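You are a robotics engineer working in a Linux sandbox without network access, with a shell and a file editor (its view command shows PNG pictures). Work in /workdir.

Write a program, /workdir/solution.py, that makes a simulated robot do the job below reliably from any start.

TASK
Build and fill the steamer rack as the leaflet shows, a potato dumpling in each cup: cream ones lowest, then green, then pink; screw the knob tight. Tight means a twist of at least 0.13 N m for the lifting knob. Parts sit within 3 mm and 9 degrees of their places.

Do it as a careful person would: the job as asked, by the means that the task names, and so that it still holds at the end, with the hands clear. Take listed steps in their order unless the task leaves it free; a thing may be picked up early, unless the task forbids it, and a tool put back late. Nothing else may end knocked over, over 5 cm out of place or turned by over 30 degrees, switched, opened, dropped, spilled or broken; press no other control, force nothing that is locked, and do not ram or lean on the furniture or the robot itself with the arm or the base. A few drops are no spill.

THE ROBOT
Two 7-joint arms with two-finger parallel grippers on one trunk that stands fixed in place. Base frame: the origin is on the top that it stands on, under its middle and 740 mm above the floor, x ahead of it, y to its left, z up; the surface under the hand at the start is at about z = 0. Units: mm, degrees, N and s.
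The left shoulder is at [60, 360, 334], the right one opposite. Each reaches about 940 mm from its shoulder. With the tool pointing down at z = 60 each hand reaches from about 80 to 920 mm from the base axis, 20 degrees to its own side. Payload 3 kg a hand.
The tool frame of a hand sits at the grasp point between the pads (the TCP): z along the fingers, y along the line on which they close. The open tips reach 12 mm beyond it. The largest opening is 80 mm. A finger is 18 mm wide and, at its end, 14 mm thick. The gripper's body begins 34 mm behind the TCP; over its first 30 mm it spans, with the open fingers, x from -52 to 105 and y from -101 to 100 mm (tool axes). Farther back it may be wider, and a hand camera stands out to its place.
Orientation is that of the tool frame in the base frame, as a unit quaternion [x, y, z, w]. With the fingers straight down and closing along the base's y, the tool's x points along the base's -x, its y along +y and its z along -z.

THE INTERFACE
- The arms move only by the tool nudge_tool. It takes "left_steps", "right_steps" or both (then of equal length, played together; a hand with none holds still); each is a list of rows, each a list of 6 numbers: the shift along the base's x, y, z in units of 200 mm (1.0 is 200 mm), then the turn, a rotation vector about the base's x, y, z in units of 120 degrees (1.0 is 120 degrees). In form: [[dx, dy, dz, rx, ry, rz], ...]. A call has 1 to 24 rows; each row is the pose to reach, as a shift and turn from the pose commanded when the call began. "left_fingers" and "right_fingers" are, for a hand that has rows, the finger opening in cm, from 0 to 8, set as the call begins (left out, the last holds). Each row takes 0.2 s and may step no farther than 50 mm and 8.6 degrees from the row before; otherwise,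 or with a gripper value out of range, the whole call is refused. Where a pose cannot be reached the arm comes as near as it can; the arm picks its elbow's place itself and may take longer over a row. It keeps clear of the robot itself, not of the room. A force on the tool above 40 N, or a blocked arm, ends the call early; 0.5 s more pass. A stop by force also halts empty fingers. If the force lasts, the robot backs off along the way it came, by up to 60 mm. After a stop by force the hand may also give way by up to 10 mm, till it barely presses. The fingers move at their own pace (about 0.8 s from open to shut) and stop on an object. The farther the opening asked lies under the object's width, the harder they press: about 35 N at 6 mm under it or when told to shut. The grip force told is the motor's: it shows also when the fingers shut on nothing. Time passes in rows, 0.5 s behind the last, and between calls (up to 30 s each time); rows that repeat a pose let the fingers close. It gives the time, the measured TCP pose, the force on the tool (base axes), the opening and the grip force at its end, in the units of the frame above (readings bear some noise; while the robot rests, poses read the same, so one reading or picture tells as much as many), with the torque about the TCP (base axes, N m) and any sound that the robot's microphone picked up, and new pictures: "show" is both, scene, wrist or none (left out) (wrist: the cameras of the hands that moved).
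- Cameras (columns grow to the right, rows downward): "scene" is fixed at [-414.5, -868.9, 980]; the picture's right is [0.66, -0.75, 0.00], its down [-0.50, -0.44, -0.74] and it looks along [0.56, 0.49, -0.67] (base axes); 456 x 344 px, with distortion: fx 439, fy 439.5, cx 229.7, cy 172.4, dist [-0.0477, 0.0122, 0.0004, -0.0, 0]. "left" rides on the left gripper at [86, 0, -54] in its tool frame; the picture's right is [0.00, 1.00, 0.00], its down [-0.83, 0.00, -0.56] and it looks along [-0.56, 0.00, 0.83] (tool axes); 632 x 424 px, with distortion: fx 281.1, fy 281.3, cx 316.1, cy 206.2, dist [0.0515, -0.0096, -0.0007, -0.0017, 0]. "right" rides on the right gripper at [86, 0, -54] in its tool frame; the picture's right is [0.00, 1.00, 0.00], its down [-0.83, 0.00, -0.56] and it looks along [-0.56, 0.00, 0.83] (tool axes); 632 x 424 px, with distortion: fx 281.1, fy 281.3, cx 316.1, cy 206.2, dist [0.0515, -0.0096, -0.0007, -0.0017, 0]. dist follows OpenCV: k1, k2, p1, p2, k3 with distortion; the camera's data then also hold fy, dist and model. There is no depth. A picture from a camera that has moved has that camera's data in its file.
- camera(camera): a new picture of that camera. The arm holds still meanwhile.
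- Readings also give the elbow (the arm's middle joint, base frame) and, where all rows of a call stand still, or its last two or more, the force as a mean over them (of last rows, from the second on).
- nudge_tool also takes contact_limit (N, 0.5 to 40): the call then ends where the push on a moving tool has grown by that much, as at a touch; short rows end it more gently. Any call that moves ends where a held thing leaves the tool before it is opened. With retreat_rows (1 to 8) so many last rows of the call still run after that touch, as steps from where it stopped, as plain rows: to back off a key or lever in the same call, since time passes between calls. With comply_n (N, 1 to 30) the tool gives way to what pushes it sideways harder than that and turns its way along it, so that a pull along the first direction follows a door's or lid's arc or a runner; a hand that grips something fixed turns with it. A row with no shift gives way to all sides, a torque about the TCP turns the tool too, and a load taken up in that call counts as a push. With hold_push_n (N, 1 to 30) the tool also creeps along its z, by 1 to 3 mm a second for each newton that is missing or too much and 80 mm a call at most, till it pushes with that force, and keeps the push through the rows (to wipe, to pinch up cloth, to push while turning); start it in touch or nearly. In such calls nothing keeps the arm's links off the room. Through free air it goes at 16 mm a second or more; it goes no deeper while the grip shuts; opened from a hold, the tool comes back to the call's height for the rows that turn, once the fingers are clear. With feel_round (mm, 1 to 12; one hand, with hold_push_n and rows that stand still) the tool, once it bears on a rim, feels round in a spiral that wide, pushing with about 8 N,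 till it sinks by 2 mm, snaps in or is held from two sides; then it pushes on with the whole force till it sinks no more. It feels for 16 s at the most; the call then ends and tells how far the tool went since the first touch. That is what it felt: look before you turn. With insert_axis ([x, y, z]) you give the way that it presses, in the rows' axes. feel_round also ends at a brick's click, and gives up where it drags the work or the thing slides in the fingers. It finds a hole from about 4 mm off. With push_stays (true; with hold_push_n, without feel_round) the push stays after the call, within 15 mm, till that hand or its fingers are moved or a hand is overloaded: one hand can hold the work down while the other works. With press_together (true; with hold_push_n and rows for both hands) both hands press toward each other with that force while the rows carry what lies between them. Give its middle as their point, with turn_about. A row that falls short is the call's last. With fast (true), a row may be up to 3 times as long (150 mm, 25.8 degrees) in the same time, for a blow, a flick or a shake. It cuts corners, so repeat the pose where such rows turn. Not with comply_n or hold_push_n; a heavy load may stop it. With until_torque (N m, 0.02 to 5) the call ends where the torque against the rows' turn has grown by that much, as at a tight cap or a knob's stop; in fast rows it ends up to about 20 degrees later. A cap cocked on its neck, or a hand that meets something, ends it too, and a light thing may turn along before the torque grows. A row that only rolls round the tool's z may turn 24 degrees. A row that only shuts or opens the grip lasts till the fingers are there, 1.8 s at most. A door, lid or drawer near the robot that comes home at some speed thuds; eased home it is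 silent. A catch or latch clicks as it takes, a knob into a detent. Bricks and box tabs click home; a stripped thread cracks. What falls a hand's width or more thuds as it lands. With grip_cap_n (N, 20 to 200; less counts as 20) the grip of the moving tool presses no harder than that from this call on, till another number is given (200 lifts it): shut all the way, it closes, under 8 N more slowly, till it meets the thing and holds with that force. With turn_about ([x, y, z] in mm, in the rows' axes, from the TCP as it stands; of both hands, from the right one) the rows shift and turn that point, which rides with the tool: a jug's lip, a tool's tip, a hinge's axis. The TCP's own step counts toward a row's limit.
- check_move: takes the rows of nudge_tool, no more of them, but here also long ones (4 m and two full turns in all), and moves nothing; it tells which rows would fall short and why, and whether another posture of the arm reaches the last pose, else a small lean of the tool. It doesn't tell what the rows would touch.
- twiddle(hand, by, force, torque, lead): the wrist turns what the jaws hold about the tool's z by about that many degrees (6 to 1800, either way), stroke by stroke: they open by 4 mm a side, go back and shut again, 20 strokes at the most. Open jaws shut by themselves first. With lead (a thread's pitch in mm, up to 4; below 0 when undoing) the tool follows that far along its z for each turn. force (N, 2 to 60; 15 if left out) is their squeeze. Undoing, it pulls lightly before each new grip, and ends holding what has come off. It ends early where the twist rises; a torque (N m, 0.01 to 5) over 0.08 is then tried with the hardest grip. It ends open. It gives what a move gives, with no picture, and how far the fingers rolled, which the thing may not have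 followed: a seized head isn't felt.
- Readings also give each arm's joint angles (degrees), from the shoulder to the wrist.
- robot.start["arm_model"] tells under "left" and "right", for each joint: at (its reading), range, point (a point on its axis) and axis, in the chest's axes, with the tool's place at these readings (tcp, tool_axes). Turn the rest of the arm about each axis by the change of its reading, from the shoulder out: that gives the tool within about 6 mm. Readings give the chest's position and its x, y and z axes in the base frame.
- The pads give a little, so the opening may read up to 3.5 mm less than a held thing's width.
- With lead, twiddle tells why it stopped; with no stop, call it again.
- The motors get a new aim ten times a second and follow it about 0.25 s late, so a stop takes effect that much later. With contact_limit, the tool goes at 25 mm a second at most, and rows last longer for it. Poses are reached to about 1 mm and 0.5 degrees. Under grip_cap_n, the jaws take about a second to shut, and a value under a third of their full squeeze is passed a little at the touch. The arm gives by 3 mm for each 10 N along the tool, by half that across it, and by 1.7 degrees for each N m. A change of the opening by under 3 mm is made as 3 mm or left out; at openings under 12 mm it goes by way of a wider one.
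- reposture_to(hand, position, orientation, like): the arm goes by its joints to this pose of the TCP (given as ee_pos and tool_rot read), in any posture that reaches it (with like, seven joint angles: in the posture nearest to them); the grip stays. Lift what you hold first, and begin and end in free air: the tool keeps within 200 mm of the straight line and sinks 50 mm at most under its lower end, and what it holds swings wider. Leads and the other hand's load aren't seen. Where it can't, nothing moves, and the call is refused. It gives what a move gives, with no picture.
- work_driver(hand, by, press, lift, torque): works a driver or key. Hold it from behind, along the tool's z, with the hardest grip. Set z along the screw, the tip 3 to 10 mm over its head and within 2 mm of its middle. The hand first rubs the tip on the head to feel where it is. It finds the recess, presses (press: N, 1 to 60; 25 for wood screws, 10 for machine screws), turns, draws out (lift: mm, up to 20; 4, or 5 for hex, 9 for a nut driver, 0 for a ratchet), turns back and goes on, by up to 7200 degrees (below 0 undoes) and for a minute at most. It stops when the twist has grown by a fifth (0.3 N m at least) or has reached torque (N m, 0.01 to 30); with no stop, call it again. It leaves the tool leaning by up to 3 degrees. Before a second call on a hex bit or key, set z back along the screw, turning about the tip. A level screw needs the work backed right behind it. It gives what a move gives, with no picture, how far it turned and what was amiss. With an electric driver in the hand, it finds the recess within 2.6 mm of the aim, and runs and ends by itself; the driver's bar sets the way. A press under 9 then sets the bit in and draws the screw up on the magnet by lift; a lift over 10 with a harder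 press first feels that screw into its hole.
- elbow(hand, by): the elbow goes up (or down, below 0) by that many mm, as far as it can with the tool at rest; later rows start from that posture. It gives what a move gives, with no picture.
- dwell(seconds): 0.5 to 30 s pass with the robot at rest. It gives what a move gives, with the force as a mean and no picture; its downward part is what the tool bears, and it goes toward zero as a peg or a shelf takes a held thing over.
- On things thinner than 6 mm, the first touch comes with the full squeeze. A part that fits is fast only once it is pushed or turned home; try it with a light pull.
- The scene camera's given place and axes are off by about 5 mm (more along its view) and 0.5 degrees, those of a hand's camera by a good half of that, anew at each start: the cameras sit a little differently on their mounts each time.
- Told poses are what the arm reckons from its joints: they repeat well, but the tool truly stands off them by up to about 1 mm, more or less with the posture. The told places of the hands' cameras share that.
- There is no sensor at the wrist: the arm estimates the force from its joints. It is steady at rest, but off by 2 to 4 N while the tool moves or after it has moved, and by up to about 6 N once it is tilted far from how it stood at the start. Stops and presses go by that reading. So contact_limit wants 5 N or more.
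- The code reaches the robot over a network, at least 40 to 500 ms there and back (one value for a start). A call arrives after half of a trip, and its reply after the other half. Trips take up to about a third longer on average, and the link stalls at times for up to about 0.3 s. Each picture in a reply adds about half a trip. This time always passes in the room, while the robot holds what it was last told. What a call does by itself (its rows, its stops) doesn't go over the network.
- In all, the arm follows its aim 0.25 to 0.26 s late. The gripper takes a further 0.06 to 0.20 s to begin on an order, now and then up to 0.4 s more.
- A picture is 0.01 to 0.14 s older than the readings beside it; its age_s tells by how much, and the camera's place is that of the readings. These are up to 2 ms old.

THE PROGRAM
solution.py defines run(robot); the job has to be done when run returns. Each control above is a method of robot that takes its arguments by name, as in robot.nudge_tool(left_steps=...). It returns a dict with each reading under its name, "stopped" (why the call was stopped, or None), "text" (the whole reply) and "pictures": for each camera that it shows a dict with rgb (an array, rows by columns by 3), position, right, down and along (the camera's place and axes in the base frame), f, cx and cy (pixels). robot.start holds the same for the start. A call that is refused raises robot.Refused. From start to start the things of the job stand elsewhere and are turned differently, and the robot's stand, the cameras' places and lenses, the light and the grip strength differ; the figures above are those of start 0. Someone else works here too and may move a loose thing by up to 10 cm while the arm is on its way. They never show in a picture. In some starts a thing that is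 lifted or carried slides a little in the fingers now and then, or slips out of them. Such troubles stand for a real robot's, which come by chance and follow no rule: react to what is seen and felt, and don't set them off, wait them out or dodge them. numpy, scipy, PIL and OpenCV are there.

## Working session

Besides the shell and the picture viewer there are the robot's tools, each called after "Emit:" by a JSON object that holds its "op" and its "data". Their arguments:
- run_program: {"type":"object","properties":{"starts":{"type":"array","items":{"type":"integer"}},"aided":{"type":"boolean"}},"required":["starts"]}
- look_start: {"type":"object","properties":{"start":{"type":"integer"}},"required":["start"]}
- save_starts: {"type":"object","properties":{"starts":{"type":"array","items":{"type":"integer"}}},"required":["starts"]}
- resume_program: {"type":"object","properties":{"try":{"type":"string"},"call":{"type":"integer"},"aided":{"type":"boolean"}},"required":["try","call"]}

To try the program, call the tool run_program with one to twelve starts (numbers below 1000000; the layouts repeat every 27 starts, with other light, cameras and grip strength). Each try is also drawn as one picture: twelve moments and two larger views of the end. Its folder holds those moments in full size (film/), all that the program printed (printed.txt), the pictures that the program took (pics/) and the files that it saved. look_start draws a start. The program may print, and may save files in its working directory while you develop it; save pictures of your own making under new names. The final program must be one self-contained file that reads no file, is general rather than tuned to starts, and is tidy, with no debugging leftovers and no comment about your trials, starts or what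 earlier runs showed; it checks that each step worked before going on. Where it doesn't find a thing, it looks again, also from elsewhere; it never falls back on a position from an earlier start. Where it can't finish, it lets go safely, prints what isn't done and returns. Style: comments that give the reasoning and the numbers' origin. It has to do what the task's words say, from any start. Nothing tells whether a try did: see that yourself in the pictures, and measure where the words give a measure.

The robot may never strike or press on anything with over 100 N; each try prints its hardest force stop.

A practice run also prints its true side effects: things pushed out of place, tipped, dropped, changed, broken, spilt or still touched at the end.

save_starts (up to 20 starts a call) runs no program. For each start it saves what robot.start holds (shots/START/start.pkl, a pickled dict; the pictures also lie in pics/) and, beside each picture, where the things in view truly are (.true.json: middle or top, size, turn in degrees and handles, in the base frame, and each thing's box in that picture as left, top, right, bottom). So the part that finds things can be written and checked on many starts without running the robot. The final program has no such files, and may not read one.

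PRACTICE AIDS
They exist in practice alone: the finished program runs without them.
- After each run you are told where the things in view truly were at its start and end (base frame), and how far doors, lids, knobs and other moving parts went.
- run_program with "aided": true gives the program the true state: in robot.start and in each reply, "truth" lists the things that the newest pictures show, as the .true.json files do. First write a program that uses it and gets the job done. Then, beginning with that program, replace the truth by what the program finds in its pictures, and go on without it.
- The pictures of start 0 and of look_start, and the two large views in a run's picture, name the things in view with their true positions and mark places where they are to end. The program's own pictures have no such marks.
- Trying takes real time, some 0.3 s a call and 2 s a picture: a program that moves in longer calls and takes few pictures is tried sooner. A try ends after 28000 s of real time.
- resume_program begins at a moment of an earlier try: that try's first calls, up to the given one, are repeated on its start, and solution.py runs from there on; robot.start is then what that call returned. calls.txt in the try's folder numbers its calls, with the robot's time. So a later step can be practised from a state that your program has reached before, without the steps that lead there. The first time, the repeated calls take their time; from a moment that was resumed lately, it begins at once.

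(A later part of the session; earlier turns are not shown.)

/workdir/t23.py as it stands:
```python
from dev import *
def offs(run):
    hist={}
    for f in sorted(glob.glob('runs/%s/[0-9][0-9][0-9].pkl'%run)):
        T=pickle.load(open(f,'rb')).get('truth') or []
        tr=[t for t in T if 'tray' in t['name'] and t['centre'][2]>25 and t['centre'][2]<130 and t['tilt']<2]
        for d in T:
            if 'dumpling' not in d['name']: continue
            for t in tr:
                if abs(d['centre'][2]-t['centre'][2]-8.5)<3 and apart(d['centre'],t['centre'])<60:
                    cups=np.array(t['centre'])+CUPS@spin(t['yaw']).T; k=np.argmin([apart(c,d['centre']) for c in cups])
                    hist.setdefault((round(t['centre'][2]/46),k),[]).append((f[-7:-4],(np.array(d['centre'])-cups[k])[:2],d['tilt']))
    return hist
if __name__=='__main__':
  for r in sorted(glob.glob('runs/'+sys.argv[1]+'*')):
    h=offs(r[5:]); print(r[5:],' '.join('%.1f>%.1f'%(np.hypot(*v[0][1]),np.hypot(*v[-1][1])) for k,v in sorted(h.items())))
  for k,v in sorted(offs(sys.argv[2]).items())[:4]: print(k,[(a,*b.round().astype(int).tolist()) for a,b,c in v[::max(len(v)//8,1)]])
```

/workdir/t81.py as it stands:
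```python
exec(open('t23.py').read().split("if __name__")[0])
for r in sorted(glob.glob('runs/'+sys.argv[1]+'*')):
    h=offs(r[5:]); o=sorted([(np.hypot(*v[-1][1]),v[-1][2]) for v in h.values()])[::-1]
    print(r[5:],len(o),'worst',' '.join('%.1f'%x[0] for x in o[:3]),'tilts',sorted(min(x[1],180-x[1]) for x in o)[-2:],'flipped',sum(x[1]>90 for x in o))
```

Emit:
{"op": "run_program", "data": {"starts": [175,177,178,179,180,181,182,183,184,185,186,187], "aided": true}}

```text
start 175: the program ran to its end; ended at 1620 s after 897 calls; force stops 0; side effects: none; picture: runs/070_start175/film.png
truly, at the start (base frame, mm): steamer foot middle [345.0, -219.0, 94.0], turned -113.0 degrees; plain dumpling middle [255.0, -600.0, 25.0], turned -87.0 degrees; plain dumpling middle [399.0, -592.0, 25.0], turned -87.0 degrees; plain dumpling middle [327.0, -596.0, 25.0], turned -87.0 degrees; plain dumpling middle [248.0, -464.0, 25.0], turned -87.0 degrees; steamer tray middle [248.0, -20.0, 9.0], turned -82.0 degrees; spacer tube middle [167.0, -185.0, 14.0], turned -59.0 degrees; spinach dumpling middle [395.0, -524.0, 25.0], turned -87.0 degrees; spinach dumpling middle [388.0, -389.0, 25.0], turned -87.0 degrees; spinach dumpling middle [252.0, -532.0, 25.0], turned -87.0 degrees; spinach dumpling middle [323.0, -528.0, 25.0], turned -87.0 degrees; steamer tray middle [436.0, -8.0, 9.0], turned -94.0 degrees; spacer tube middle [213.0, -154.0, 14.0], turned -95.0 degrees; beet dumpling middle [320.0, -460.0, 25.0], turned -87.0 degrees; beet dumpling middle [392.0, -456.0, 25.0], turned -87.0 degrees; beet dumpling middle [244.0, -396.0, 25.0], turned -87.0 degrees
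truly, at the end (base frame, mm): steamer foot middle [388.0, -201.0, 94.0], turned -154.0 degrees; plain dumpling middle [372.0, -245.0, 41.0], turned -111.0 degrees; steamer tray middle [388.0, -201.0, 79.0], turned -63.0 degrees; spinach dumpling middle [433.0, -215.0, 87.0], turned -52.0 degrees; spinach dumpling middle [343.0, -187.0, 87.0], turned -19.0 degrees; spinach dumpling middle [373.0, -246.0, 87.0], turned -142.0 degrees; steamer tray middle [388.0, -201.0, 33.0], turned -64.0 degrees; beet dumpling middle [404.0, -155.0, 133.0], turned -38.0 degrees; beet dumpling middle [344.0, -187.0, 133.0], turned 12.0 degrees; beet dumpling middle [373.0, -245.0, 133.0], turned -142.0 degrees; beet dumpling middle [433.0, -215.0, 133.0], turned -89.0 degrees; steamer tray middle [388.0, -201.0, 125.0], turned 27.0 degrees; drip cover middle [388.0, -201.0, 169.0], turned -153.0 degrees; lifting knob middle [388.0, -201.0, 190.0], turned -149.0 degrees; steamer leaflet middle [672.0, -201.0, 133.0], turned -92.0 degrees
Looking again: a move was cut short: stopped in row 4 (right hand): the held thing left the tool; the com

start 177: the program ran to its end; ended at 1690 s after 832 calls; force stops 0; side effects: none; picture: runs/070_start177/film.png
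truly, at the start (base frame, mm): steamer foot middle [377.0, -229.0, 94.0], turned -108.0 degrees; plain dumpling middle [250.0, -588.0, 25.0], turned -89.0 degrees; plain dumpling middle [394.0, -584.0, 25.0], turned -89.0 degrees; plain dumpling middle [322.0, -586.0, 25.0], turned -89.0 degrees; plain dumpling middle [247.0, -452.0, 25.0], turned -89.0 degrees; steamer tray middle [267.0, -16.0, 9.0], turned -86.0 degrees; spacer tube middle [178.0, -161.0, 14.0], turned -118.0 degrees; spinach dumpling middle [393.0, -516.0, 25.0], turned -89.0 degrees; spinach dumpling middle [390.0, -380.0, 25.0], turned -89.0 degrees; spinach dumpling middle [249.0, -520.0, 25.0], turned -89.0 degrees; spinach dumpling middle [321.0, -518.0, 25.0], turned -89.0 degrees; steamer tray middle [460.0, -10.0, 9.0], turned -104.0 degrees; spacer tube middle [258.0, -197.0, 14.0], turned -89.0 degrees; beet dumpling middle [319.0, -450.0, 25.0], turned -89.0 degrees; beet dumpling middle [391.0, -448.0, 25.0], turned -89.0 degrees; beet dumpling middle [246.0, -384.0, 25.0], turned -89.0 degrees
truly, at the end (base frame, mm): steamer foot middle [389.0, -200.0, 94.0], turned -64.0 degrees; plain dumpling middle [371.0, -243.0, 41.0], turned -132.0 degrees; steamer tray middle [389.0, -200.0, 79.0], turned -149.0 degrees; spinach dumpling middle [342.0, -189.0, 87.0], turned -19.0 degrees; spinach dumpling middle [377.0, -245.0, 87.0], turned -112.0 degrees; steamer tray middle [388.0, -200.0, 33.0], turned -157.0 degrees; beet dumpling middle [344.0, -185.0, 133.0], turned 12.0 degrees; beet dumpling middle [373.0, -245.0, 133.0], turned -148.0 degrees; beet dumpling middle [433.0, -215.0, 133.0], turned -79.0 degrees; steamer tray middle [389.0, -200.0, 125.0], turned -64.0 degrees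; drip cover middle [388.0, -200.0, 169.0], turned -154.0 degrees; lifting knob middle [389.0, -200.0, 190.0], turned -176.0 degrees; steamer leaflet middle [699.0, -95.0, 133.0], turned -89.0 degrees

start 178: the program ran to its end; ended at 1513 s after 908 calls; force stops 0; side effects: none; picture: runs/070_start178/film.png
truly, at the start (base frame, mm): steamer foot middle [321.0, -235.0, 94.0], turned -88.0 degrees; plain dumpling middle [210.0, -574.0, 25.0], turned -101.0 degrees; plain dumpling middle [351.0, -601.0, 25.0], turned -101.0 degrees; plain dumpling middle [280.0, -588.0, 25.0], turned -101.0 degrees; plain dumpling middle [235.0, -440.0, 25.0], turned -101.0 degrees; steamer tray middle [226.0, -25.0, 9.0], turned -97.0 degrees; spacer tube middle [223.0, -147.0, 14.0], turned -94.0 degrees; spinach dumpling middle [364.0, -534.0, 25.0], turned -101.0 degrees; spinach dumpling middle [390.0, -401.0, 25.0], turned -101.0 degrees; spinach dumpling middle [223.0, -507.0, 25.0], turned -101.0 degrees; spinach dumpling middle [293.0, -521.0, 25.0], turned -101.0 degrees; steamer tray middle [464.0, -65.0, 9.0], turned -92.0 degrees; spacer tube middle [216.0, -195.0, 14.0], turned -75.0 degrees; beet dumpling middle [306.0, -454.0, 25.0], turned -101.0 degrees; beet dumpling middle [377.0, -468.0, 25.0], turned -101.0 degrees; beet dumpling middle [248.0, -374.0, 25.0], turned -101.0 degrees
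truly, at the end (base frame, mm): steamer tray middle [393.0, -238.0, 79.0], turned -73.0 degrees; steamer tray middle [393.0, -238.0, 33.0], turned -163.0 degrees; beet dumpling middle [351.0, -218.0, 133.0], turned 5.0 degrees; beet dumpling middle [415.0, -197.0, 133.0], turned -56.0 degrees; beet dumpling middle [371.0, -279.0, 133.0], turned -124.0 degrees; steamer tray middle [393.0, -239.0, 125.0], turned -72.0 degrees; drip cover middle [393.0, -239.0, 169.0], turned -163.0 degrees; lifting knob middle [393.0, -238.0, 190.0], turned -159.0 degrees; steamer leaflet middle [684.0, -192.0, 133.0], turned -90.0 degrees
Looking again: the cream dumpling is not where it was
Looking again: the green dumpling is not in the fingers as it was

start 179: the program ran to its end; ended at 1602 s after 871 calls; force stops 0; side effects: none; picture: runs/070_start179/film.png
truly, at the start (base frame, mm): steamer foot middle [329.0, -236.0, 94.0], turned -97.0 degrees; plain dumpling middle [382.0, -581.0, 25.0], turned -84.0 degrees; plain dumpling middle [311.0, -589.0, 25.0], turned -84.0 degrees; plain dumpling middle [224.0, -462.0, 25.0], turned -84.0 degrees; steamer tray middle [263.0, -35.0, 9.0], turned -91.0 degrees; spacer tube middle [173.0, -172.0, 14.0], turned -96.0 degrees; spinach dumpling middle [375.0, -513.0, 25.0], turned -84.0 degrees; spinach dumpling middle [360.0, -378.0, 25.0], turned -84.0 degrees; spinach dumpling middle [232.0, -529.0, 25.0], turned -84.0 degrees; spinach dumpling middle [303.0, -521.0, 25.0], turned -84.0 degrees; steamer tray middle [454.0, -26.0, 9.0], turned -111.0 degrees; spacer tube middle [216.0, -202.0, 14.0], turned -90.0 degrees; beet dumpling middle [296.0, -454.0, 25.0], turned -84.0 degrees; beet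 dumpling middle [367.0, -446.0, 25.0], turned -84.0 degrees; beet dumpling middle [217.0, -394.0, 25.0], turned -84.0 degrees; beet dumpling middle [288.0, -386.0, 25.0], turned -84.0 degrees
truly, at the end (base frame, mm): steamer foot middle [363.0, -193.0, 94.0], turned -61.0 degrees; plain dumpling middle [376.0, -147.0, 41.0], turned -41.0 degrees; plain dumpling middle [317.0, -180.0, 41.0], turned 45.0 degrees; steamer tray middle [363.0, -192.0, 33.0], turned -151.0 degrees; spinach dumpling middle [375.0, -146.0, 87.0], turned 33.0 degrees; spinach dumpling middle [317.0, -181.0, 87.0], turned -24.0 degrees; steamer tray middle [363.0, -192.0, 79.0], turned -149.0 degrees; beet dumpling middle [376.0, -148.0, 133.0], turned -37.0 degrees; beet dumpling middle [318.0, -181.0, 133.0], turned 39.0 degrees; steamer tray middle [363.0, -193.0, 125.0], turned -61.0 degrees; drip cover middle [363.0, -193.0, 169.0], turned -61.0 degrees; lifting knob middle [363.0, -193.0, 190.0], turned 95.0 degrees; steamer leaflet middle [695.0, -226.0, 133.0], turned -92.0 degrees
Looking again: the tube is not where it was

start 180: the program ran to its end; ended at 1313 s after 783 calls; force stops 0; side effects: none; picture: runs/070_start180/film.png
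truly, at the start (base frame, mm): steamer foot middle [370.0, -237.0, 94.0], turned -87.0 degrees; plain dumpling middle [230.0, -582.0, 25.0], turned -90.0 degrees; plain dumpling middle [374.0, -583.0, 25.0], turned -90.0 degrees; plain dumpling middle [302.0, -582.0, 25.0], turned -90.0 degrees; plain dumpling middle [230.0, -446.0, 25.0], turned -90.0 degrees; steamer tray middle [275.0, -20.0, 9.0], turned -82.0 degrees; spacer tube middle [163.0, -180.0, 14.0], turned -99.0 degrees; spinach dumpling middle [374.0, -515.0, 25.0], turned -90.0 degrees; spinach dumpling middle [374.0, -379.0, 25.0], turned -90.0 degrees; spinach dumpling middle [230.0, -514.0, 25.0], turned -90.0 degrees; spinach dumpling middle [302.0, -514.0, 25.0], turned -90.0 degrees; steamer tray middle [458.0, -10.0, 9.0], turned -98.0 degrees; spacer tube middle [245.0, -195.0, 14.0], turned -79.0 degrees; beet dumpling middle [302.0, -446.0, 25.0], turned -90.0 degrees; beet dumpling middle [374.0, -447.0, 25.0], turned -90.0 degrees; beet dumpling middle [230.0, -378.0, 25.0], turned -90.0 degrees
truly, at the end (base frame, mm): steamer tray middle [389.0, -203.0, 33.0], turned -158.0 degrees; steamer tray middle [389.0, -203.0, 125.0], turned -67.0 degrees; drip cover middle [388.0, -203.0, 169.0], turned -156.0 degrees; lifting knob middle [388.0, -203.0, 190.0], turned -125.0 degrees; steamer leaflet middle [677.0, -317.0, 133.0], turned -93.0 degrees

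start 181: the program ran to its end; ended at 1589 s after 896 calls; force stops 0; side effects: none; picture: runs/070_start181/film.png
truly, at the start (base frame, mm): steamer foot middle [373.0, -229.0, 94.0], turned -84.0 degrees; plain dumpling middle [250.0, -615.0, 25.0], turned -70.0 degrees; plain dumpling middle [385.0, -566.0, 25.0], turned -70.0 degrees; plain dumpling middle [318.0, -591.0, 25.0], turned -70.0 degrees; plain dumpling middle [203.0, -488.0, 25.0], turned -70.0 degrees; steamer tray middle [246.0, -15.0, 9.0], turned -88.0 degrees; spacer tube middle [242.0, -142.0, 14.0], turned -100.0 degrees; spinach dumpling middle [362.0, -502.0, 25.0], turned -70.0 degrees; spinach dumpling middle [315.0, -374.0, 25.0], turned -70.0 degrees; spinach dumpling middle [227.0, -552.0, 25.0], turned -70.0 degrees; spinach dumpling middle [294.0, -527.0, 25.0], turned -70.0 degrees; steamer tray middle [458.0, -12.0, 9.0], turned -102.0 degrees; spacer tube middle [179.0, -214.0, 14.0], turned -60.0 degrees; beet dumpling middle [271.0, -463.0, 25.0], turned -70.0 degrees; beet dumpling middle [338.0, -438.0, 25.0], turned -70.0 degrees; beet dumpling middle [180.0, -424.0, 25.0], turned -70.0 degrees
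truly, at the end (base frame, mm): steamer foot middle [389.0, -201.0, 94.0], turned -64.0 degrees; plain dumpling middle [345.0, -188.0, 41.0], turned 59.0 degrees; steamer tray middle [389.0, -201.0, 79.0], turned -151.0 degrees; spinach dumpling middle [344.0, -189.0, 87.0], turned 70.0 degrees; steamer tray middle [389.0, -201.0, 33.0], turned -153.0 degrees; beet dumpling middle [404.0, -157.0, 133.0], turned -21.0 degrees; beet dumpling middle [345.0, -187.0, 133.0], turned 53.0 degrees; steamer tray middle [389.0, -202.0, 125.0], turned -63.0 degrees; drip cover middle [390.0, -202.0, 169.0], turned -64.0 degrees; lifting knob middle [389.0, -201.0, 190.0], turned -114.0 degrees; steamer leaflet middle [671.0, -298.0, 133.0], turned -91.0 degrees
Looking again: the knob is not where it seemed to be

start 182: the program ran to its end; ended at 2564 s after 1621 calls; force stops 0; side effects: none; picture: runs/070_start182/film.png
truly, at the start (base frame, mm): steamer foot middle [386.0, -217.0, 94.0], turned -103.0 degrees; plain dumpling middle [229.0, -582.0, 25.0], turned -93.0 degrees; plain dumpling middle [373.0, -590.0, 25.0], turned -93.0 degrees; plain dumpling middle [301.0, -586.0, 25.0], turned -93.0 degrees; plain dumpling middle [236.0, -446.0, 25.0], turned -93.0 degrees; steamer tray middle [246.0, -22.0, 9.0], turned -93.0 degrees; spacer tube middle [247.0, -149.0, 14.0], turned -72.0 degrees; spinach dumpling middle [376.0, -522.0, 25.0], turned -93.0 degrees; spinach dumpling middle [384.0, -386.0, 25.0], turned -93.0 degrees; spinach dumpling middle [233.0, -514.0, 25.0], turned -93.0 degrees; spinach dumpling middle [305.0, -518.0, 25.0], turned -93.0 degrees; steamer tray middle [473.0, -7.0, 9.0], turned -92.0 degrees; spacer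 tube middle [217.0, -200.0, 14.0], turned -98.0 degrees; beet dumpling middle [308.0, -450.0, 25.0], turned -93.0 degrees; beet dumpling middle [380.0, -454.0, 25.0], turned -93.0 degrees; beet dumpling middle [240.0, -378.0, 25.0], turned -93.0 degrees
truly, at the end (base frame, mm): steamer foot middle [405.0, -215.0, 94.0], turned -67.0 degrees; plain dumpling middle [387.0, -259.0, 42.0], turned -147.0 degrees; steamer tray middle [405.0, -214.0, 33.0], turned -67.0 degrees; spacer tube middle [247.0, -149.0, 14.0], turned -72.0 degrees; spinach dumpling middle [388.0, -258.0, 88.0], turned -141.0 degrees; spinach dumpling middle [361.0, -198.0, 88.0], turned -22.0 degrees; spinach dumpling middle [420.0, -172.0, 88.0], turned -13.0 degrees; spinach dumpling middle [449.0, -232.0, 87.0], turned 5.0 degrees; steamer tray middle [404.0, -214.0, 79.0], turned -66.0 degrees; beet dumpling middle [308.0, -450.0, 25.0], turned -93.0 degrees; beet dumpling middle [380.0, -454.0, 25.0], turned -93.0 degrees; beet dumpling middle [240.0, -378.0, 25.0], turned -93.0 degrees; beet dumpling middle [312.0, -382.0, 25.0], turned -93.0 degrees; steamer tray middle [487.0, -338.0, 23.0], turned 29.0 degrees; spacer tube middle [404.0, -214.0, 102.0], turned -128.0 degrees; drip cover middle [453.0, 215.0, 7.0], turned -75.0 degrees
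Looking again: a move was cut short: stopped in row 14 (right hand): the held thing left the tool; the co
Looking again: the hand has no room at the post
Looking again: a move was cut short: stopped in row 11 (right hand): the held thing left the tool; the co
Looking again: no loose tray is in sight
Looking again: the tray is not where it was
Looking again: the tray is not where it was
Looking again: the tray is not where it was
Looking again: the tray is not where it was
Looking again: the tray is not where it was
Looking again: the tray is not where it was
Looking again: the tray is not where it was
Looking again: the tray is not where it was
Looking again: the tray is not where it was
Looking again: the tray is not where it was
Not done: the leaflet's steps from the tray on.

start 183: the program ran to its end; ended at 1595 s after 901 calls; force stops 0; side effects: none; picture: runs/070_start183/film.png
truly, at the start (base frame, mm): steamer foot middle [361.0, -192.0, 94.0], turned -88.0 degrees; plain dumpling middle [217.0, -616.0, 25.0], turned -90.0 degrees; plain dumpling middle [361.0, -616.0, 25.0], turned -90.0 degrees; plain dumpling middle [289.0, -616.0, 25.0], turned -90.0 degrees; plain dumpling middle [217.0, -480.0, 25.0], turned -90.0 degrees; steamer tray middle [275.0, -20.0, 9.0], turned -82.0 degrees; spacer tube middle [199.0, -149.0, 14.0], turned -76.0 degrees; spinach dumpling middle [361.0, -548.0, 25.0], turned -90.0 degrees; spinach dumpling middle [361.0, -412.0, 25.0], turned -90.0 degrees; spinach dumpling middle [217.0, -548.0, 25.0], turned -90.0 degrees; spinach dumpling middle [289.0, -548.0, 25.0], turned -90.0 degrees; steamer tray middle [460.0, -10.0, 9.0], turned -104.0 degrees; spacer tube middle [249.0, -145.0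, 14.0], turned -106.0 degrees; beet dumpling middle [289.0, -480.0, 25.0], turned -90.0 degrees; beet dumpling middle [361.0, -480.0, 25.0], turned -90.0 degrees; beet dumpling middle [217.0, -412.0, 25.0], turned -90.0 degrees
truly, at the end (base frame, mm): steamer foot middle [360.0, -191.0, 94.0], turned -61.0 degrees; plain dumpling middle [347.0, -236.0, 41.0], turned -129.0 degrees; steamer tray middle [360.0, -191.0, 33.0], turned -151.0 degrees; spinach dumpling middle [346.0, -236.0, 87.0], turned -101.0 degrees; steamer tray middle [360.0, -191.0, 79.0], turned -152.0 degrees; beet dumpling middle [406.0, -203.0, 133.0], turned -62.0 degrees; beet dumpling middle [347.0, -236.0, 133.0], turned -137.0 degrees; beet dumpling middle [315.0, -179.0, 133.0], turned 12.0 degrees; steamer tray middle [360.0, -191.0, 125.0], turned -61.0 degrees; drip cover middle [360.0, -192.0, 169.0], turned -153.0 degrees; lifting knob middle [360.0, -191.0, 190.0], turned -137.0 degrees; steamer leaflet middle [691.0, -173.0, 133.0], turned -87.0 degrees
Looking again: the pink dumpling is not where it was

start 184: the program ran to its end; ended at 2049 s after 1049 calls; force stops 0; side effects: none; picture: runs/070_start184/film.png
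truly, at the start (base frame, mm): steamer foot middle [375.0, -206.0, 94.0], turned -93.0 degrees; plain dumpling middle [367.0, -610.0, 25.0], turned -99.0 degrees; plain dumpling middle [296.0, -599.0, 25.0], turned -99.0 degrees; plain dumpling middle [245.0, -453.0, 25.0], turned -99.0 degrees; steamer tray middle [228.0, -17.0, 9.0], turned -85.0 degrees; spacer tube middle [181.0, -155.0, 14.0], turned -66.0 degrees; spinach dumpling middle [377.0, -543.0, 25.0], turned -99.0 degrees; spinach dumpling middle [398.0, -408.0, 25.0], turned -99.0 degrees; spinach dumpling middle [235.0, -521.0, 25.0], turned -99.0 degrees; spinach dumpling middle [306.0, -532.0, 25.0], turned -99.0 degrees; steamer tray middle [453.0, -23.0, 9.0], turned -100.0 degrees; spacer tube middle [249.0, -215.0, 14.0], turned -82.0 degrees; beet dumpling middle [316.0, -464.0, 25.0], turned -99.0 degrees; beet dumpling middle [388.0, -475.0, 25.0], turned -99.0 degrees; beet dumpling middle [256.0, -386.0, 25.0], turned -99.0 degrees; beet dumpling middle [327.0, -397.0, 25.0], turned -99.0 degrees
truly, at the end (base frame, mm): steamer foot middle [395.0, -217.0, 94.0], turned -67.0 degrees; plain dumpling middle [413.0, -172.0, 41.0], turned 25.0 degrees; plain dumpling middle [352.0, -199.0, 41.0], turned 33.0 degrees; steamer tray middle [395.0, -217.0, 79.0], turned -69.0 degrees; spinach dumpling middle [353.0, -198.0, 87.0], turned 168.0 degrees; spinach dumpling middle [415.0, -173.0, 87.0], turned -19.0 degrees; steamer tray middle [395.0, -216.0, 33.0], turned -158.0 degrees; beet dumpling middle [377.0, -259.0, 133.0], turned -178.0 degrees; beet dumpling middle [414.0, -173.0, 133.0], turned -44.0 degrees; beet dumpling middle [352.0, -199.0, 133.0], turned 19.0 degrees;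 steamer tray middle [395.0, -216.0, 125.0], turned -67.0 degrees; drip cover middle [395.0, -217.0, 169.0], turned -67.0 degrees; lifting knob middle [395.0, -217.0, 190.0], turned -159.0 degrees; steamer leaflet middle [706.0, -103.0, 133.0], turned -88.0 degrees
Looking again: the green dumpling is not in the fingers as it was
Looking again: the green dumpling is not in the fingers as it was
Looking again: a move was cut short: stopped in row 4 (right hand): the held thing left the tool; the com

start 185: the program ran to its end; ended at 1533 s after 851 calls; force stops 0; side effects: none; picture: runs/070_start185/film.png
truly, at the start (base frame, mm): steamer foot middle [387.0, -215.0, 94.0], turned -114.0 degrees; plain dumpling middle [267.0, -606.0, 25.0], turned -80.0 degrees; plain dumpling middle [409.0, -582.0, 25.0], turned -80.0 degrees; plain dumpling middle [338.0, -594.0, 25.0], turned -80.0 degrees; plain dumpling middle [244.0, -472.0, 25.0], turned -80.0 degrees; steamer tray middle [237.0, -25.0, 9.0], turned -97.0 degrees; spacer tube middle [174.0, -229.0, 14.0], turned -88.0 degrees; spinach dumpling middle [398.0, -515.0, 25.0], turned -80.0 degrees; spinach dumpling middle [375.0, -381.0, 25.0], turned -80.0 degrees; spinach dumpling middle [256.0, -539.0, 25.0], turned -80.0 degrees; spinach dumpling middle [327.0, -527.0, 25.0], turned -80.0 degrees; steamer tray middle [424.0, -18.0, 9.0], turned -90.0 degrees; spacer tube middle [246.0, -191.0, 14.0], turned -81.0 degrees; beet dumpling middle [315.0, -460.0, 25.0], turned -80.0 degrees; beet dumpling middle [386.0, -448.0, 25.0], turned -80.0 degrees; beet dumpling middle [233.0, -405.0, 25.0], turned -80.0 degrees
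truly, at the end (base frame, mm): steamer tray middle [405.0, -212.0, 79.0], turned -154.0 degrees; steamer tray middle [405.0, -212.0, 33.0], turned -156.0 degrees; beet dumpling middle [362.0, -195.0, 133.0], turned 13.0 degrees; steamer tray middle [405.0, -212.0, 125.0], turned -67.0 degrees; drip cover middle [405.0, -212.0, 169.0], turned -160.0 degrees; lifting knob middle [405.0, -212.0, 190.0], turned -89.0 degrees; steamer leaflet middle [708.0, -194.0, 133.0], turned -90.0 degrees

start 186: the program ran to its end; ended at 1396 s after 812 calls; force stops 0; side effects: none; picture: runs/070_start186/film.png
truly, at the start (base frame, mm): steamer foot middle [357.0, -237.0, 94.0], turned -95.0 degrees; plain dumpling middle [261.0, -571.0, 25.0], turned -89.0 degrees; plain dumpling middle [405.0, -569.0, 25.0], turned -89.0 degrees; plain dumpling middle [333.0, -570.0, 25.0], turned -89.0 degrees; plain dumpling middle [260.0, -435.0, 25.0], turned -89.0 degrees; steamer tray middle [258.0, -27.0, 9.0], turned -97.0 degrees; spacer tube middle [200.0, -157.0, 14.0], turned -84.0 degrees; spinach dumpling middle [404.0, -501.0, 25.0], turned -89.0 degrees; spinach dumpling middle [403.0, -365.0, 25.0], turned -89.0 degrees; spinach dumpling middle [260.0, -503.0, 25.0], turned -89.0 degrees; spinach dumpling middle [332.0, -502.0, 25.0], turned -89.0 degrees; steamer tray middle [472.0, -6.0, 9.0], turned -88.0 degrees; spacer tube middle [192.0, -218.0, 14.0], turned -93.0 degrees; beet dumpling middle [332.0, -434.0, 25.0], turned -89.0 degrees; beet dumpling middle [404.0, -433.0, 25.0], turned -89.0 degrees; beet dumpling middle [259.0, -367.0, 25.0], turned -89.0 degrees
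truly, at the end (base frame, mm): steamer foot middle [363.0, -193.0, 94.0], turned -61.0 degrees; plain dumpling middle [318.0, -181.0, 41.0], turned 39.0 degrees; plain dumpling middle [407.0, -206.0, 41.0], turned -53.0 degrees; plain dumpling middle [350.0, -238.0, 41.0], turned -113.0 degrees; steamer tray middle [362.0, -193.0, 33.0], turned -151.0 degrees; spinach dumpling middle [318.0, -181.0, 87.0], turned -37.0 degrees; spinach dumpling middle [350.0, -238.0, 87.0], turned -120.0 degrees; spinach dumpling middle [407.0, -205.0, 87.0], turned -61.0 degrees; steamer tray middle [363.0, -193.0, 79.0], turned -151.0 degrees; beet dumpling middle [319.0, -183.0, 133.0], turned 17.0 degrees; beet dumpling middle [351.0, -238.0, 133.0], turned -138.0 degrees; beet dumpling middle [407.0, -205.0, 133.0], turned -65.0 degrees; steamer tray middle [363.0, -193.0, 125.0], turned -60.0 degrees; drip cover middle [363.0, -194.0, 169.0], turned -151.0 degrees; lifting knob middle [363.0, -193.0, 190.0], turned -145.0 degrees; steamer leaflet middle [698.0, -123.0, 133.0], turned -90.0 degrees

start 187: the program ran to its end; ended at 1715 s after 862 calls; force stops 0; side effects: none; picture: runs/070_start187/film.png
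truly, at the start (base frame, mm): steamer foot middle [384.0, -230.0, 94.0], turned -88.0 degrees; plain dumpling middle [219.0, -607.0, 25.0], turned -93.0 degrees; plain dumpling middle [363.0, -614.0, 25.0], turned -93.0 degrees; plain dumpling middle [291.0, -610.0, 25.0], turned -93.0 degrees; plain dumpling middle [227.0, -471.0, 25.0], turned -93.0 degrees; steamer tray middle [256.0, -25.0, 9.0], turned -86.0 degrees; spacer tube middle [225.0, -137.0, 14.0], turned -86.0 degrees; spinach dumpling middle [367.0, -546.0, 25.0], turned -93.0 degrees; spinach dumpling middle [374.0, -411.0, 25.0], turned -93.0 degrees; spinach dumpling middle [223.0, -539.0, 25.0], turned -93.0 degrees; spinach dumpling middle [295.0, -543.0, 25.0], turned -93.0 degrees; steamer tray middle [447.0, -34.0, 9.0], turned -101.0 degrees; spacer tube middle [265.0, -189.0, 14.0], turned -67.0 degrees; beet dumpling middle [299.0, -475.0, 25.0], turned -93.0 degrees; beet dumpling middle [370.0, -478.0, 25.0], turned -93.0 degrees; beet dumpling middle [230.0, -403.0, 25.0], turned -93.0 degrees
truly, at the end (base frame, mm): steamer tray middle [412.0, -234.0, 79.0], turned -70.0 degrees; steamer tray middle [412.0, -234.0, 33.0], turned -160.0 degrees; beet dumpling middle [370.0, -214.0, 133.0], turned 7.0 degrees; beet dumpling middle [391.0, -276.0, 133.0], turned -163.0 degrees; steamer tray middle [411.0, -234.0, 125.0], turned -70.0 degrees; drip cover middle [412.0, -234.0, 169.0], turned -71.0 degrees; lifting knob middle [412.0, -233.0, 190.0], turned -105.0 degrees; steamer leaflet middle [688.0, -106.0, 133.0], turned -92.0 degrees
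Looking again: the rack has been moved
```

```bash
cd /workdir; python3 t81.py 070 2>&1 | cut -c1-100; for r in runs/070_*; do echo $r $(grep -c "in cup" $r/log.txt) $(grep "in cup" $r/log.txt | awk '{print $(NF-1)}' | sort -g | tail -3) $(grep "in cup" $r/log.txt | awk '$4!=135' | wc -l) loose $(grep -c loose $r/log.txt); done
```

```text
070_start175 8 worst 1.6 1.0 0.9 tilts [0, 0] flipped 0
070_start177 8 worst 1.8 1.2 1.1 tilts [0, 0] flipped 0
070_start178 8 worst 2.9 1.5 1.5 tilts [0, 0] flipped 0
070_start179 8 worst 1.5 1.5 1.2 tilts [0, 0] flipped 0
070_start180 8 worst 1.6 0.8 0.8 tilts [0, 0] flipped 0
070_start181 8 worst 2.0 1.4 1.2 tilts [0, 0] flipped 0
070_start182 8 worst 3.9 3.0 2.5 tilts [0, 0] flipped 0
070_start183 8 worst 1.9 1.2 0.9 tilts [0, 0] flipped 0
070_start184 12 worst 1.6 1.6 1.6 tilts [0, 0] flipped 0
070_start185 8 worst 1.0 1.0 1.0 tilts [0, 0] flipped 0
070_start186 8 worst 1.9 1.9 1.2 tilts [0, 0] flipped 0
070_start187 12 worst 2.0 1.4 1.4 tilts [0, 0] flipped 0
runs/070_start175 12 0.8 0.85 1.12 0 loose 6
runs/070_start177 12 0.81 0.87 1.07 0 loose 3
runs/070_start178 16 1.26 1.3 1.88 0 loose 0
runs/070_start179 12 0.81 0.95 1.0 0 loose 2
runs/070_start180 12 0.95 1.11 1.28 0 loose 2
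runs/070_start181 12 0.68 0.74 1.23 0 loose 1
runs/070_start182 56 2.08 4.82 6.41 0 loose 7
runs/070_start183 14 1.03 1.08 1.1 0 loose 6
runs/070_start184 21 0.91 1.29 2.28 0 loose 0
runs/070_start185 12 0.69 0.73 0.83 0 loose 3
runs/070_start186 12 1.24 1.42 1.61 0 loose 1
runs/070_start187 12 0.85 0.94 1.09 0 loose 2
```

```bash
cd /workdir; ls; wc -l src/*; ls -d runs/* 2>/dev/null | tail -5; cat lg.sh
```

```text
__pycache__
cal5.pkl
conv.py
dbg.py
dev.py
e1.py
e2.py
e3.py
e4.py
e5.py
e6.py
e7.py
e8.py
ed.py
ex1.py
ex10.py
ex11.py
ex12.py
ex13.py
ex14.py
ex15.py
ex16.py
ex17.py
ex18.py
ex19.py
ex2.py
ex20.py
ex21.py
ex22.py
ex23.py
ex24.py
ex25.py
ex26.py
ex27.py
ex28.py
ex29.py
ex3.py
ex30.py
ex31.py
ex32.py
ex4.py
ex5.py
ex6.py
ex7.py
ex8.py
ex9.py
ex_p.py
ex_res.py
final.sh
final_065.py
fit1.py
fit2.py
kin.py
lay.py
lg.sh
lib0.py
lint.py
m1.py
m2.py
mk.sh
p1.py
pics
res.sh
runs
s0.txt
s1.txt
s2.txt
shots
sim.py
sim5.txt
simdbg.py
simdraw.py
solution.py
src
src_032
src_036
src_044
src_050
src_064
src_070
src_mid
start0
t1.py
t10.py
t100.py
t11.py
t2.py
t20.py
t21.py
t22.py
t23.py
t24.py
t25.py
t26.py
t27.py
t28.py
t29.py
t3.py
t30.py
t31.py
t32.py
t33.py
t34.py
t35.py
t36.py
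t37.py
t38.py
t39.py
t4.py
t40.py
t41.py
t42.py
t43.py
t44.py
t45.py
t46.py
t47.py
t48.py
t49.py
t5.py
t50.py
t51.py
t52.py
t53.py
t54.py
t55.py
t56.py
t57.py
t58.py
t59.py
t6.py
t60.pkl
t60.py
t61.py
t62.py
t63.py
t64.py
t65.py
t66.py
t67.py
t67_0.pkl
t67_1.pkl
t67s.py
t68.py
t69.py
t7.py
t70.py
t71.py
t72.py
t73.py
t74.pkl
t74.py
t75.py
t75b.py
t76.py
t76_0.pkl
t76_1.pkl
t77.py
t78.py
t79.py
t8.py
t80.py
t81.py
t82.py
t83.py
t84.py
t85.py
t85_0.pkl
t85_1.pkl
t85s.py
t86.py
t87.py
t88.py
t89.py
t9.py
t90.py
t91.py
t92.py
t93.py
t94.py
t95.py
t96.py
t97.py
t98.py
t99.py
tools.py
tt.py
v
   125 src/10_base.py
   102 src/20_view.py
   634 src/30_find.py
   177 src/40_room.py
   213 src/50_hand.py
   153 src/60_parts.py
  1062 src/70_job.py
  2466 total
runs/070_start183
runs/070_start184
runs/070_start185
runs/070_start186
runs/070_start187
#!/bin/bash
# lg.sh RUN [width]: condensed log
f=runs/$1/log.txt; [ -f $f ] || f=runs/$1/printed.txt
grep -v "{'taken'\|{\"right joints\|{\"left joints" $f | sed "s/; the commanded pose.*//; s/  */ /g" | cut -c1-${2:-150}
```

```bash
cd /workdir; cat src/10_base.py src/20_view.py
```

```text
"""Builds and fills the dumpling steamer as its leaflet shows.

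The leaflet's order: foot; three times a tray, then a spacer tube and four dumplings
(cream, green, pink); lid; knob. The right arm does the work and finds everything
with its hand camera, which it first calibrates on the perforations of a tray.
The post is taller than the fingers are long, so the hand leans away from it and
lowers each part to or near its seat. Each step is checked in a picture. When one
has not worked, the program looks at everything anew, stands up what has fallen
over, and goes on from what the rack then shows.

Units are mm, degrees and N. A pose is [x, y, z, yaw, pitch, roll] of the TCP. With
all angles 0 the fingers point down and the camera is on the side of -x; with a
negative pitch the hand leans away from the camera's side, which puts the camera on top.
"""
from itertools import combinations, islice, permutations, product

import cv2
import numpy as np
from scipy.optimize import least_squares, minimize
from scipy.spatial import cKDTree
from scipy.spatial.transform import Rotation

# The parts, as measured in calibrated close-up pictures.
FOOT_R, FOOT_RIM, COLLAR_TOP = 68.0, 11.0, 24.0
POST_HALF, POST_SHOULDER, POST_TOP, STUD_FACE_R = 5.0, 174.0, 189.0, 2.0
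TRAY_R, PLATE, HUB_R, HUB_TOP, HOLE_HALF = 76.0, 3.0, 12.5, 18.0, 5.5
CUP_AT, CUP_R, CUP_BORE, CUP_TOP, DOT_Z = 47.4, 25.0, 23.0, 13.5, 3.3
TUBE_R, TUBE_BORE, TUBE_H = 11.25, 7.5, 28.0
LID_R, LID_TOP = 60.0, 12.0
KNOB_R, KNOB_H, NECK_R, KNOB_SEAT, THREAD_PITCH = 17.5, 28.0, 10.0, 175.6, 1.0
DUMPLING_R, DUMPLING_H, BOARD_TOP = 20.0, 29.0, 10.0
STOREY = HUB_TOP + TUBE_H
LID_RIM = COLLAR_TOP + 3 * STOREY + PLATE
COLOURS = ("cream", "green", "pink")
# The small things, which roll and tip over when they fall: their convex outlines and their
# holes, as radius and height from the middle. A dumpling is much the same either way up.
PROFILES = {"tube": [(TUBE_R, -14), (TUBE_R, 14)],
            "knob": [(NECK_R, -14), (KNOB_R, -1), (KNOB_R, 9), (14.5, 14)],
            **dict.fromkeys(COLOURS, [(10, -14.5), (16.4, -10), (18.8, -5.7), (19.9, 0),
                                      (18.8, 5.7), (16.4, 10), (10, 14.5)])}
HOLES = {"tube": [(TUBE_BORE, -14), (TUBE_BORE, 14)], "knob": [(3.2, -14)]}
# The tilts in which the knob can rest: on its neck, on neck and head, on its side, on its top.
KNOB_RESTS = (0, 58, 90, 180)
# The table ends at x = 830, and the partition behind it stands at 850, give or take 4.
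BACK_WALL = 846.0
STACK = ["tray", "tube"] * 3 + ["lid", "knob"]

UP, TCP = np.array([0.0, 0.0, 1.0]), np.zeros(3)
FINGERS_DOWN = np.diag([-1.0, 1.0, -1.0])


class Trouble(Exception):
    """A step did not work out; the caller looks again and has another go."""


class NoWay(Trouble):
    """The arm finds no way to a pose, and has not set out."""


def heading(angle):
    """Level unit vector(s) at this angle from the base's x."""
    a = np.radians(angle)
    return np.stack([np.cos(a), np.sin(a), np.zeros_like(a)], -1)


def bearing(v):
    return np.degrees(np.arctan2(v[..., 1], v[..., 0]))


def wrap(angle, period=360.0):
    return (angle + period / 2) % period - period / 2


def at_height(p, z):
    return np.array([p[0], p[1], z], float)


def apart(a, b):
    """Level distance."""
    return np.hypot(a[0] - b[0], a[1] - b[1])


def spin(yaw):
    return Rotation.from_euler("z", yaw, degrees=True).as_matrix()


def turned(vector):
    return Rotation.from_rotvec(vector, degrees=True).as_matrix()


def tilt_of(axis):
    return np.degrees(np.arccos(np.clip(axis[2], -1, 1)))


def frame_along(axis):
    """Axes of which this one is the third."""
    return spin(bearing(axis)) @ turned([0, tilt_of(axis), 0])


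def pose(p, yaw, pitch, roll=0.0):
    return np.array([p[0], p[1], p[2], yaw, pitch, roll], float)


def lifted(q, dz):
    return q + [0, 0, dz, 0, 0, 0]


def axes_of(q):
    """The tool's axes (columns) at the pose(s) q."""
    angles = np.asarray(q)[..., 3:6] * [1, -1, 1]
    return Rotation.from_euler("ZYX", angles, degrees=True).as_matrix() @ FINGERS_DOWN


def pose_from(p, axes, yaw_near):
    yaw, pitch, roll = Rotation.from_matrix(axes @ FINGERS_DOWN).as_euler("ZYX", degrees=True)
    return pose(p, yaw_near + wrap(yaw - yaw_near), -pitch, roll)


def ring(radius, z, count):
    return radius * heading(np.arange(count) * 360.0 / count) + z * UP


def skin(kind):
    """Points all over a small thing, from its middle."""
    return np.vstack([ring(radius, z, 30) for radius, z in PROFILES[kind]])
# ---------------------------------------------------------------- pictures

def blur(image, sigma):
    return cv2.GaussianBlur(image, None, sigma)


def disc_kernel(diameter):
    size = int(diameter) // 2 * 2 + 1
    return cv2.getStructuringElement(cv2.MORPH_ELLIPSE, (size, size))


def look_up(image, uv, outside=np.nan):
    """The image's values at pixel positions of any shape."""
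    flat = uv.reshape(-1, uv.shape[-2] if uv.ndim > 1 else 1, 2).astype(np.float32)
    values = cv2.remap(image, flat[..., 0], flat[..., 1], cv2.INTER_LINEAR,
                       borderValue=(outside,) * 3)
    return values.reshape(uv.shape[:-1] + image.shape[2:])


class View:
    """A hand camera's picture. The place told with it is off by a mm or two against the
    hand's readings, so the camera is placed by those, and corrected by its calibrated `mount`."""

    def __init__(self, picture, hand_pose, mount, opening):
        self.K = np.array([[picture["f"], 0, picture["cx"]],
                           [0, picture["fy"], picture["cy"]], [0, 0, 1]])
        self.dist = np.array(picture["dist"], float)
        self.tcp, self.tool_axes = hand_pose[:3], axes_of(hand_pose)
        self.remount(mount)
        # In logarithms, shade and colour cast are mere offsets.
        self.log = np.log(picture["rgb"].astype(np.float32) + 6)
        self.grey = self.log.mean(2)
        # Blur leaves an edge in its place only in the plain values.
        self.light = picture["rgb"].astype(np.float32).mean(2)
        self.free = self._past_fingers(opening)

    def remount(self, mount):
        """Sets the camera at this place and rotation vector in the tool's frame."""
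        self.eye = self.tcp + self.tool_axes @ mount[:3]
        self.axes = self.tool_axes @ turned(mount[3:])

    def project(self, points):
        c = (np.asarray(points, float) - self.eye) @ self.axes
        depth = np.maximum(c[..., 2], 1.0)
        x, y = np.clip(c[..., 0] / depth, -2, 2), np.clip(c[..., 1] / depth, -2, 2)
        k1, k2, p1, p2, k3 = self.dist
        r2 = x * x + y * y
        gain = 1 + r2 * (k1 + r2 * (k2 + r2 * k3))
        xd = x * gain + 2 * p1 * x * y + p2 * (r2 + 2 * x * x)
        yd = y * gain + p1 * (r2 + 2 * y * y) + 2 * p2 * x * y
        return np.stack([xd, yd], -1) * np.diag(self.K)[:2] + self.K[:2, 2]

    def rays(self, uv):
        """Unit directions of sight through these pixels."""
        n = cv2.undistortPoints(np.asarray(uv, float).reshape(-1, 1, 2), self.K, self.dist)[:, 0]
        d = np.column_stack([n, np.ones(len(n))]) @ self.axes.T
        return d / np.linalg.norm(d, axis=1, keepdims=True)

    def on_level(self, uv, z):
        d = self.rays(uv)
        return self.eye + d * (z - self.eye[2]) / np.minimum(d[:, 2:], -1e-3)

    def sees(self, points):
        """Which of the points lie in the picture and not behind a finger."""
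        return look_up(self.free, self.project(points), 0) > 0.99

    def frames(self, points):
        """Whether all the points lie within the picture's border."""
        return np.isfinite(look_up(self.grey, self.project(points))).all()

    def flat(self, image, centre, half, step, axes=np.eye(3)):
        """The image redrawn on a square of a plane, and the plane's point for each pixel."""
        a = np.arange(-half, half + step / 2, step)
        points = centre + a[:, None, None] * axes[:, 0] + a[None, :, None] * axes[:, 1]
        return look_up(image, self.project(points)), points

    def _past_fingers(self, opening):
        free = np.ones(self.grey.shape, np.float32)
        # The gripper's body may show along the picture's lower edge.
        free[-16:] = 0
        for low, high in finger_boxes(opening):
            corners = box_corners(low - 2, high + 2) @ self.tool_axes.T + self.tcp
            cv2.fillConvexPoly(free, cv2.convexHull(self.project(corners).astype(np.int32)), 0)
        return free

    def tints(self, table):
        """Per pixel: warmth (red over blue) and greenness, both counted from the table's."""
        return tints_of(blur(self.log, 1.0)) - table


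def tints_of(log):
    r, g, b = log[..., 0], log[..., 1], log[..., 2]
    return np.stack([r - b, g - (r + b) / 2], -1)


def table_tint(view):
    """The table's colour: the commonest one in a view from high above."""
    tints = tints_of(blur(view.log, 2.0))[view.free > 0][::7]
    bluer = tints[tints[:, 0] <= np.percentile(tints[:, 0], 55)]
    return np.median(bluer, axis=0)
```

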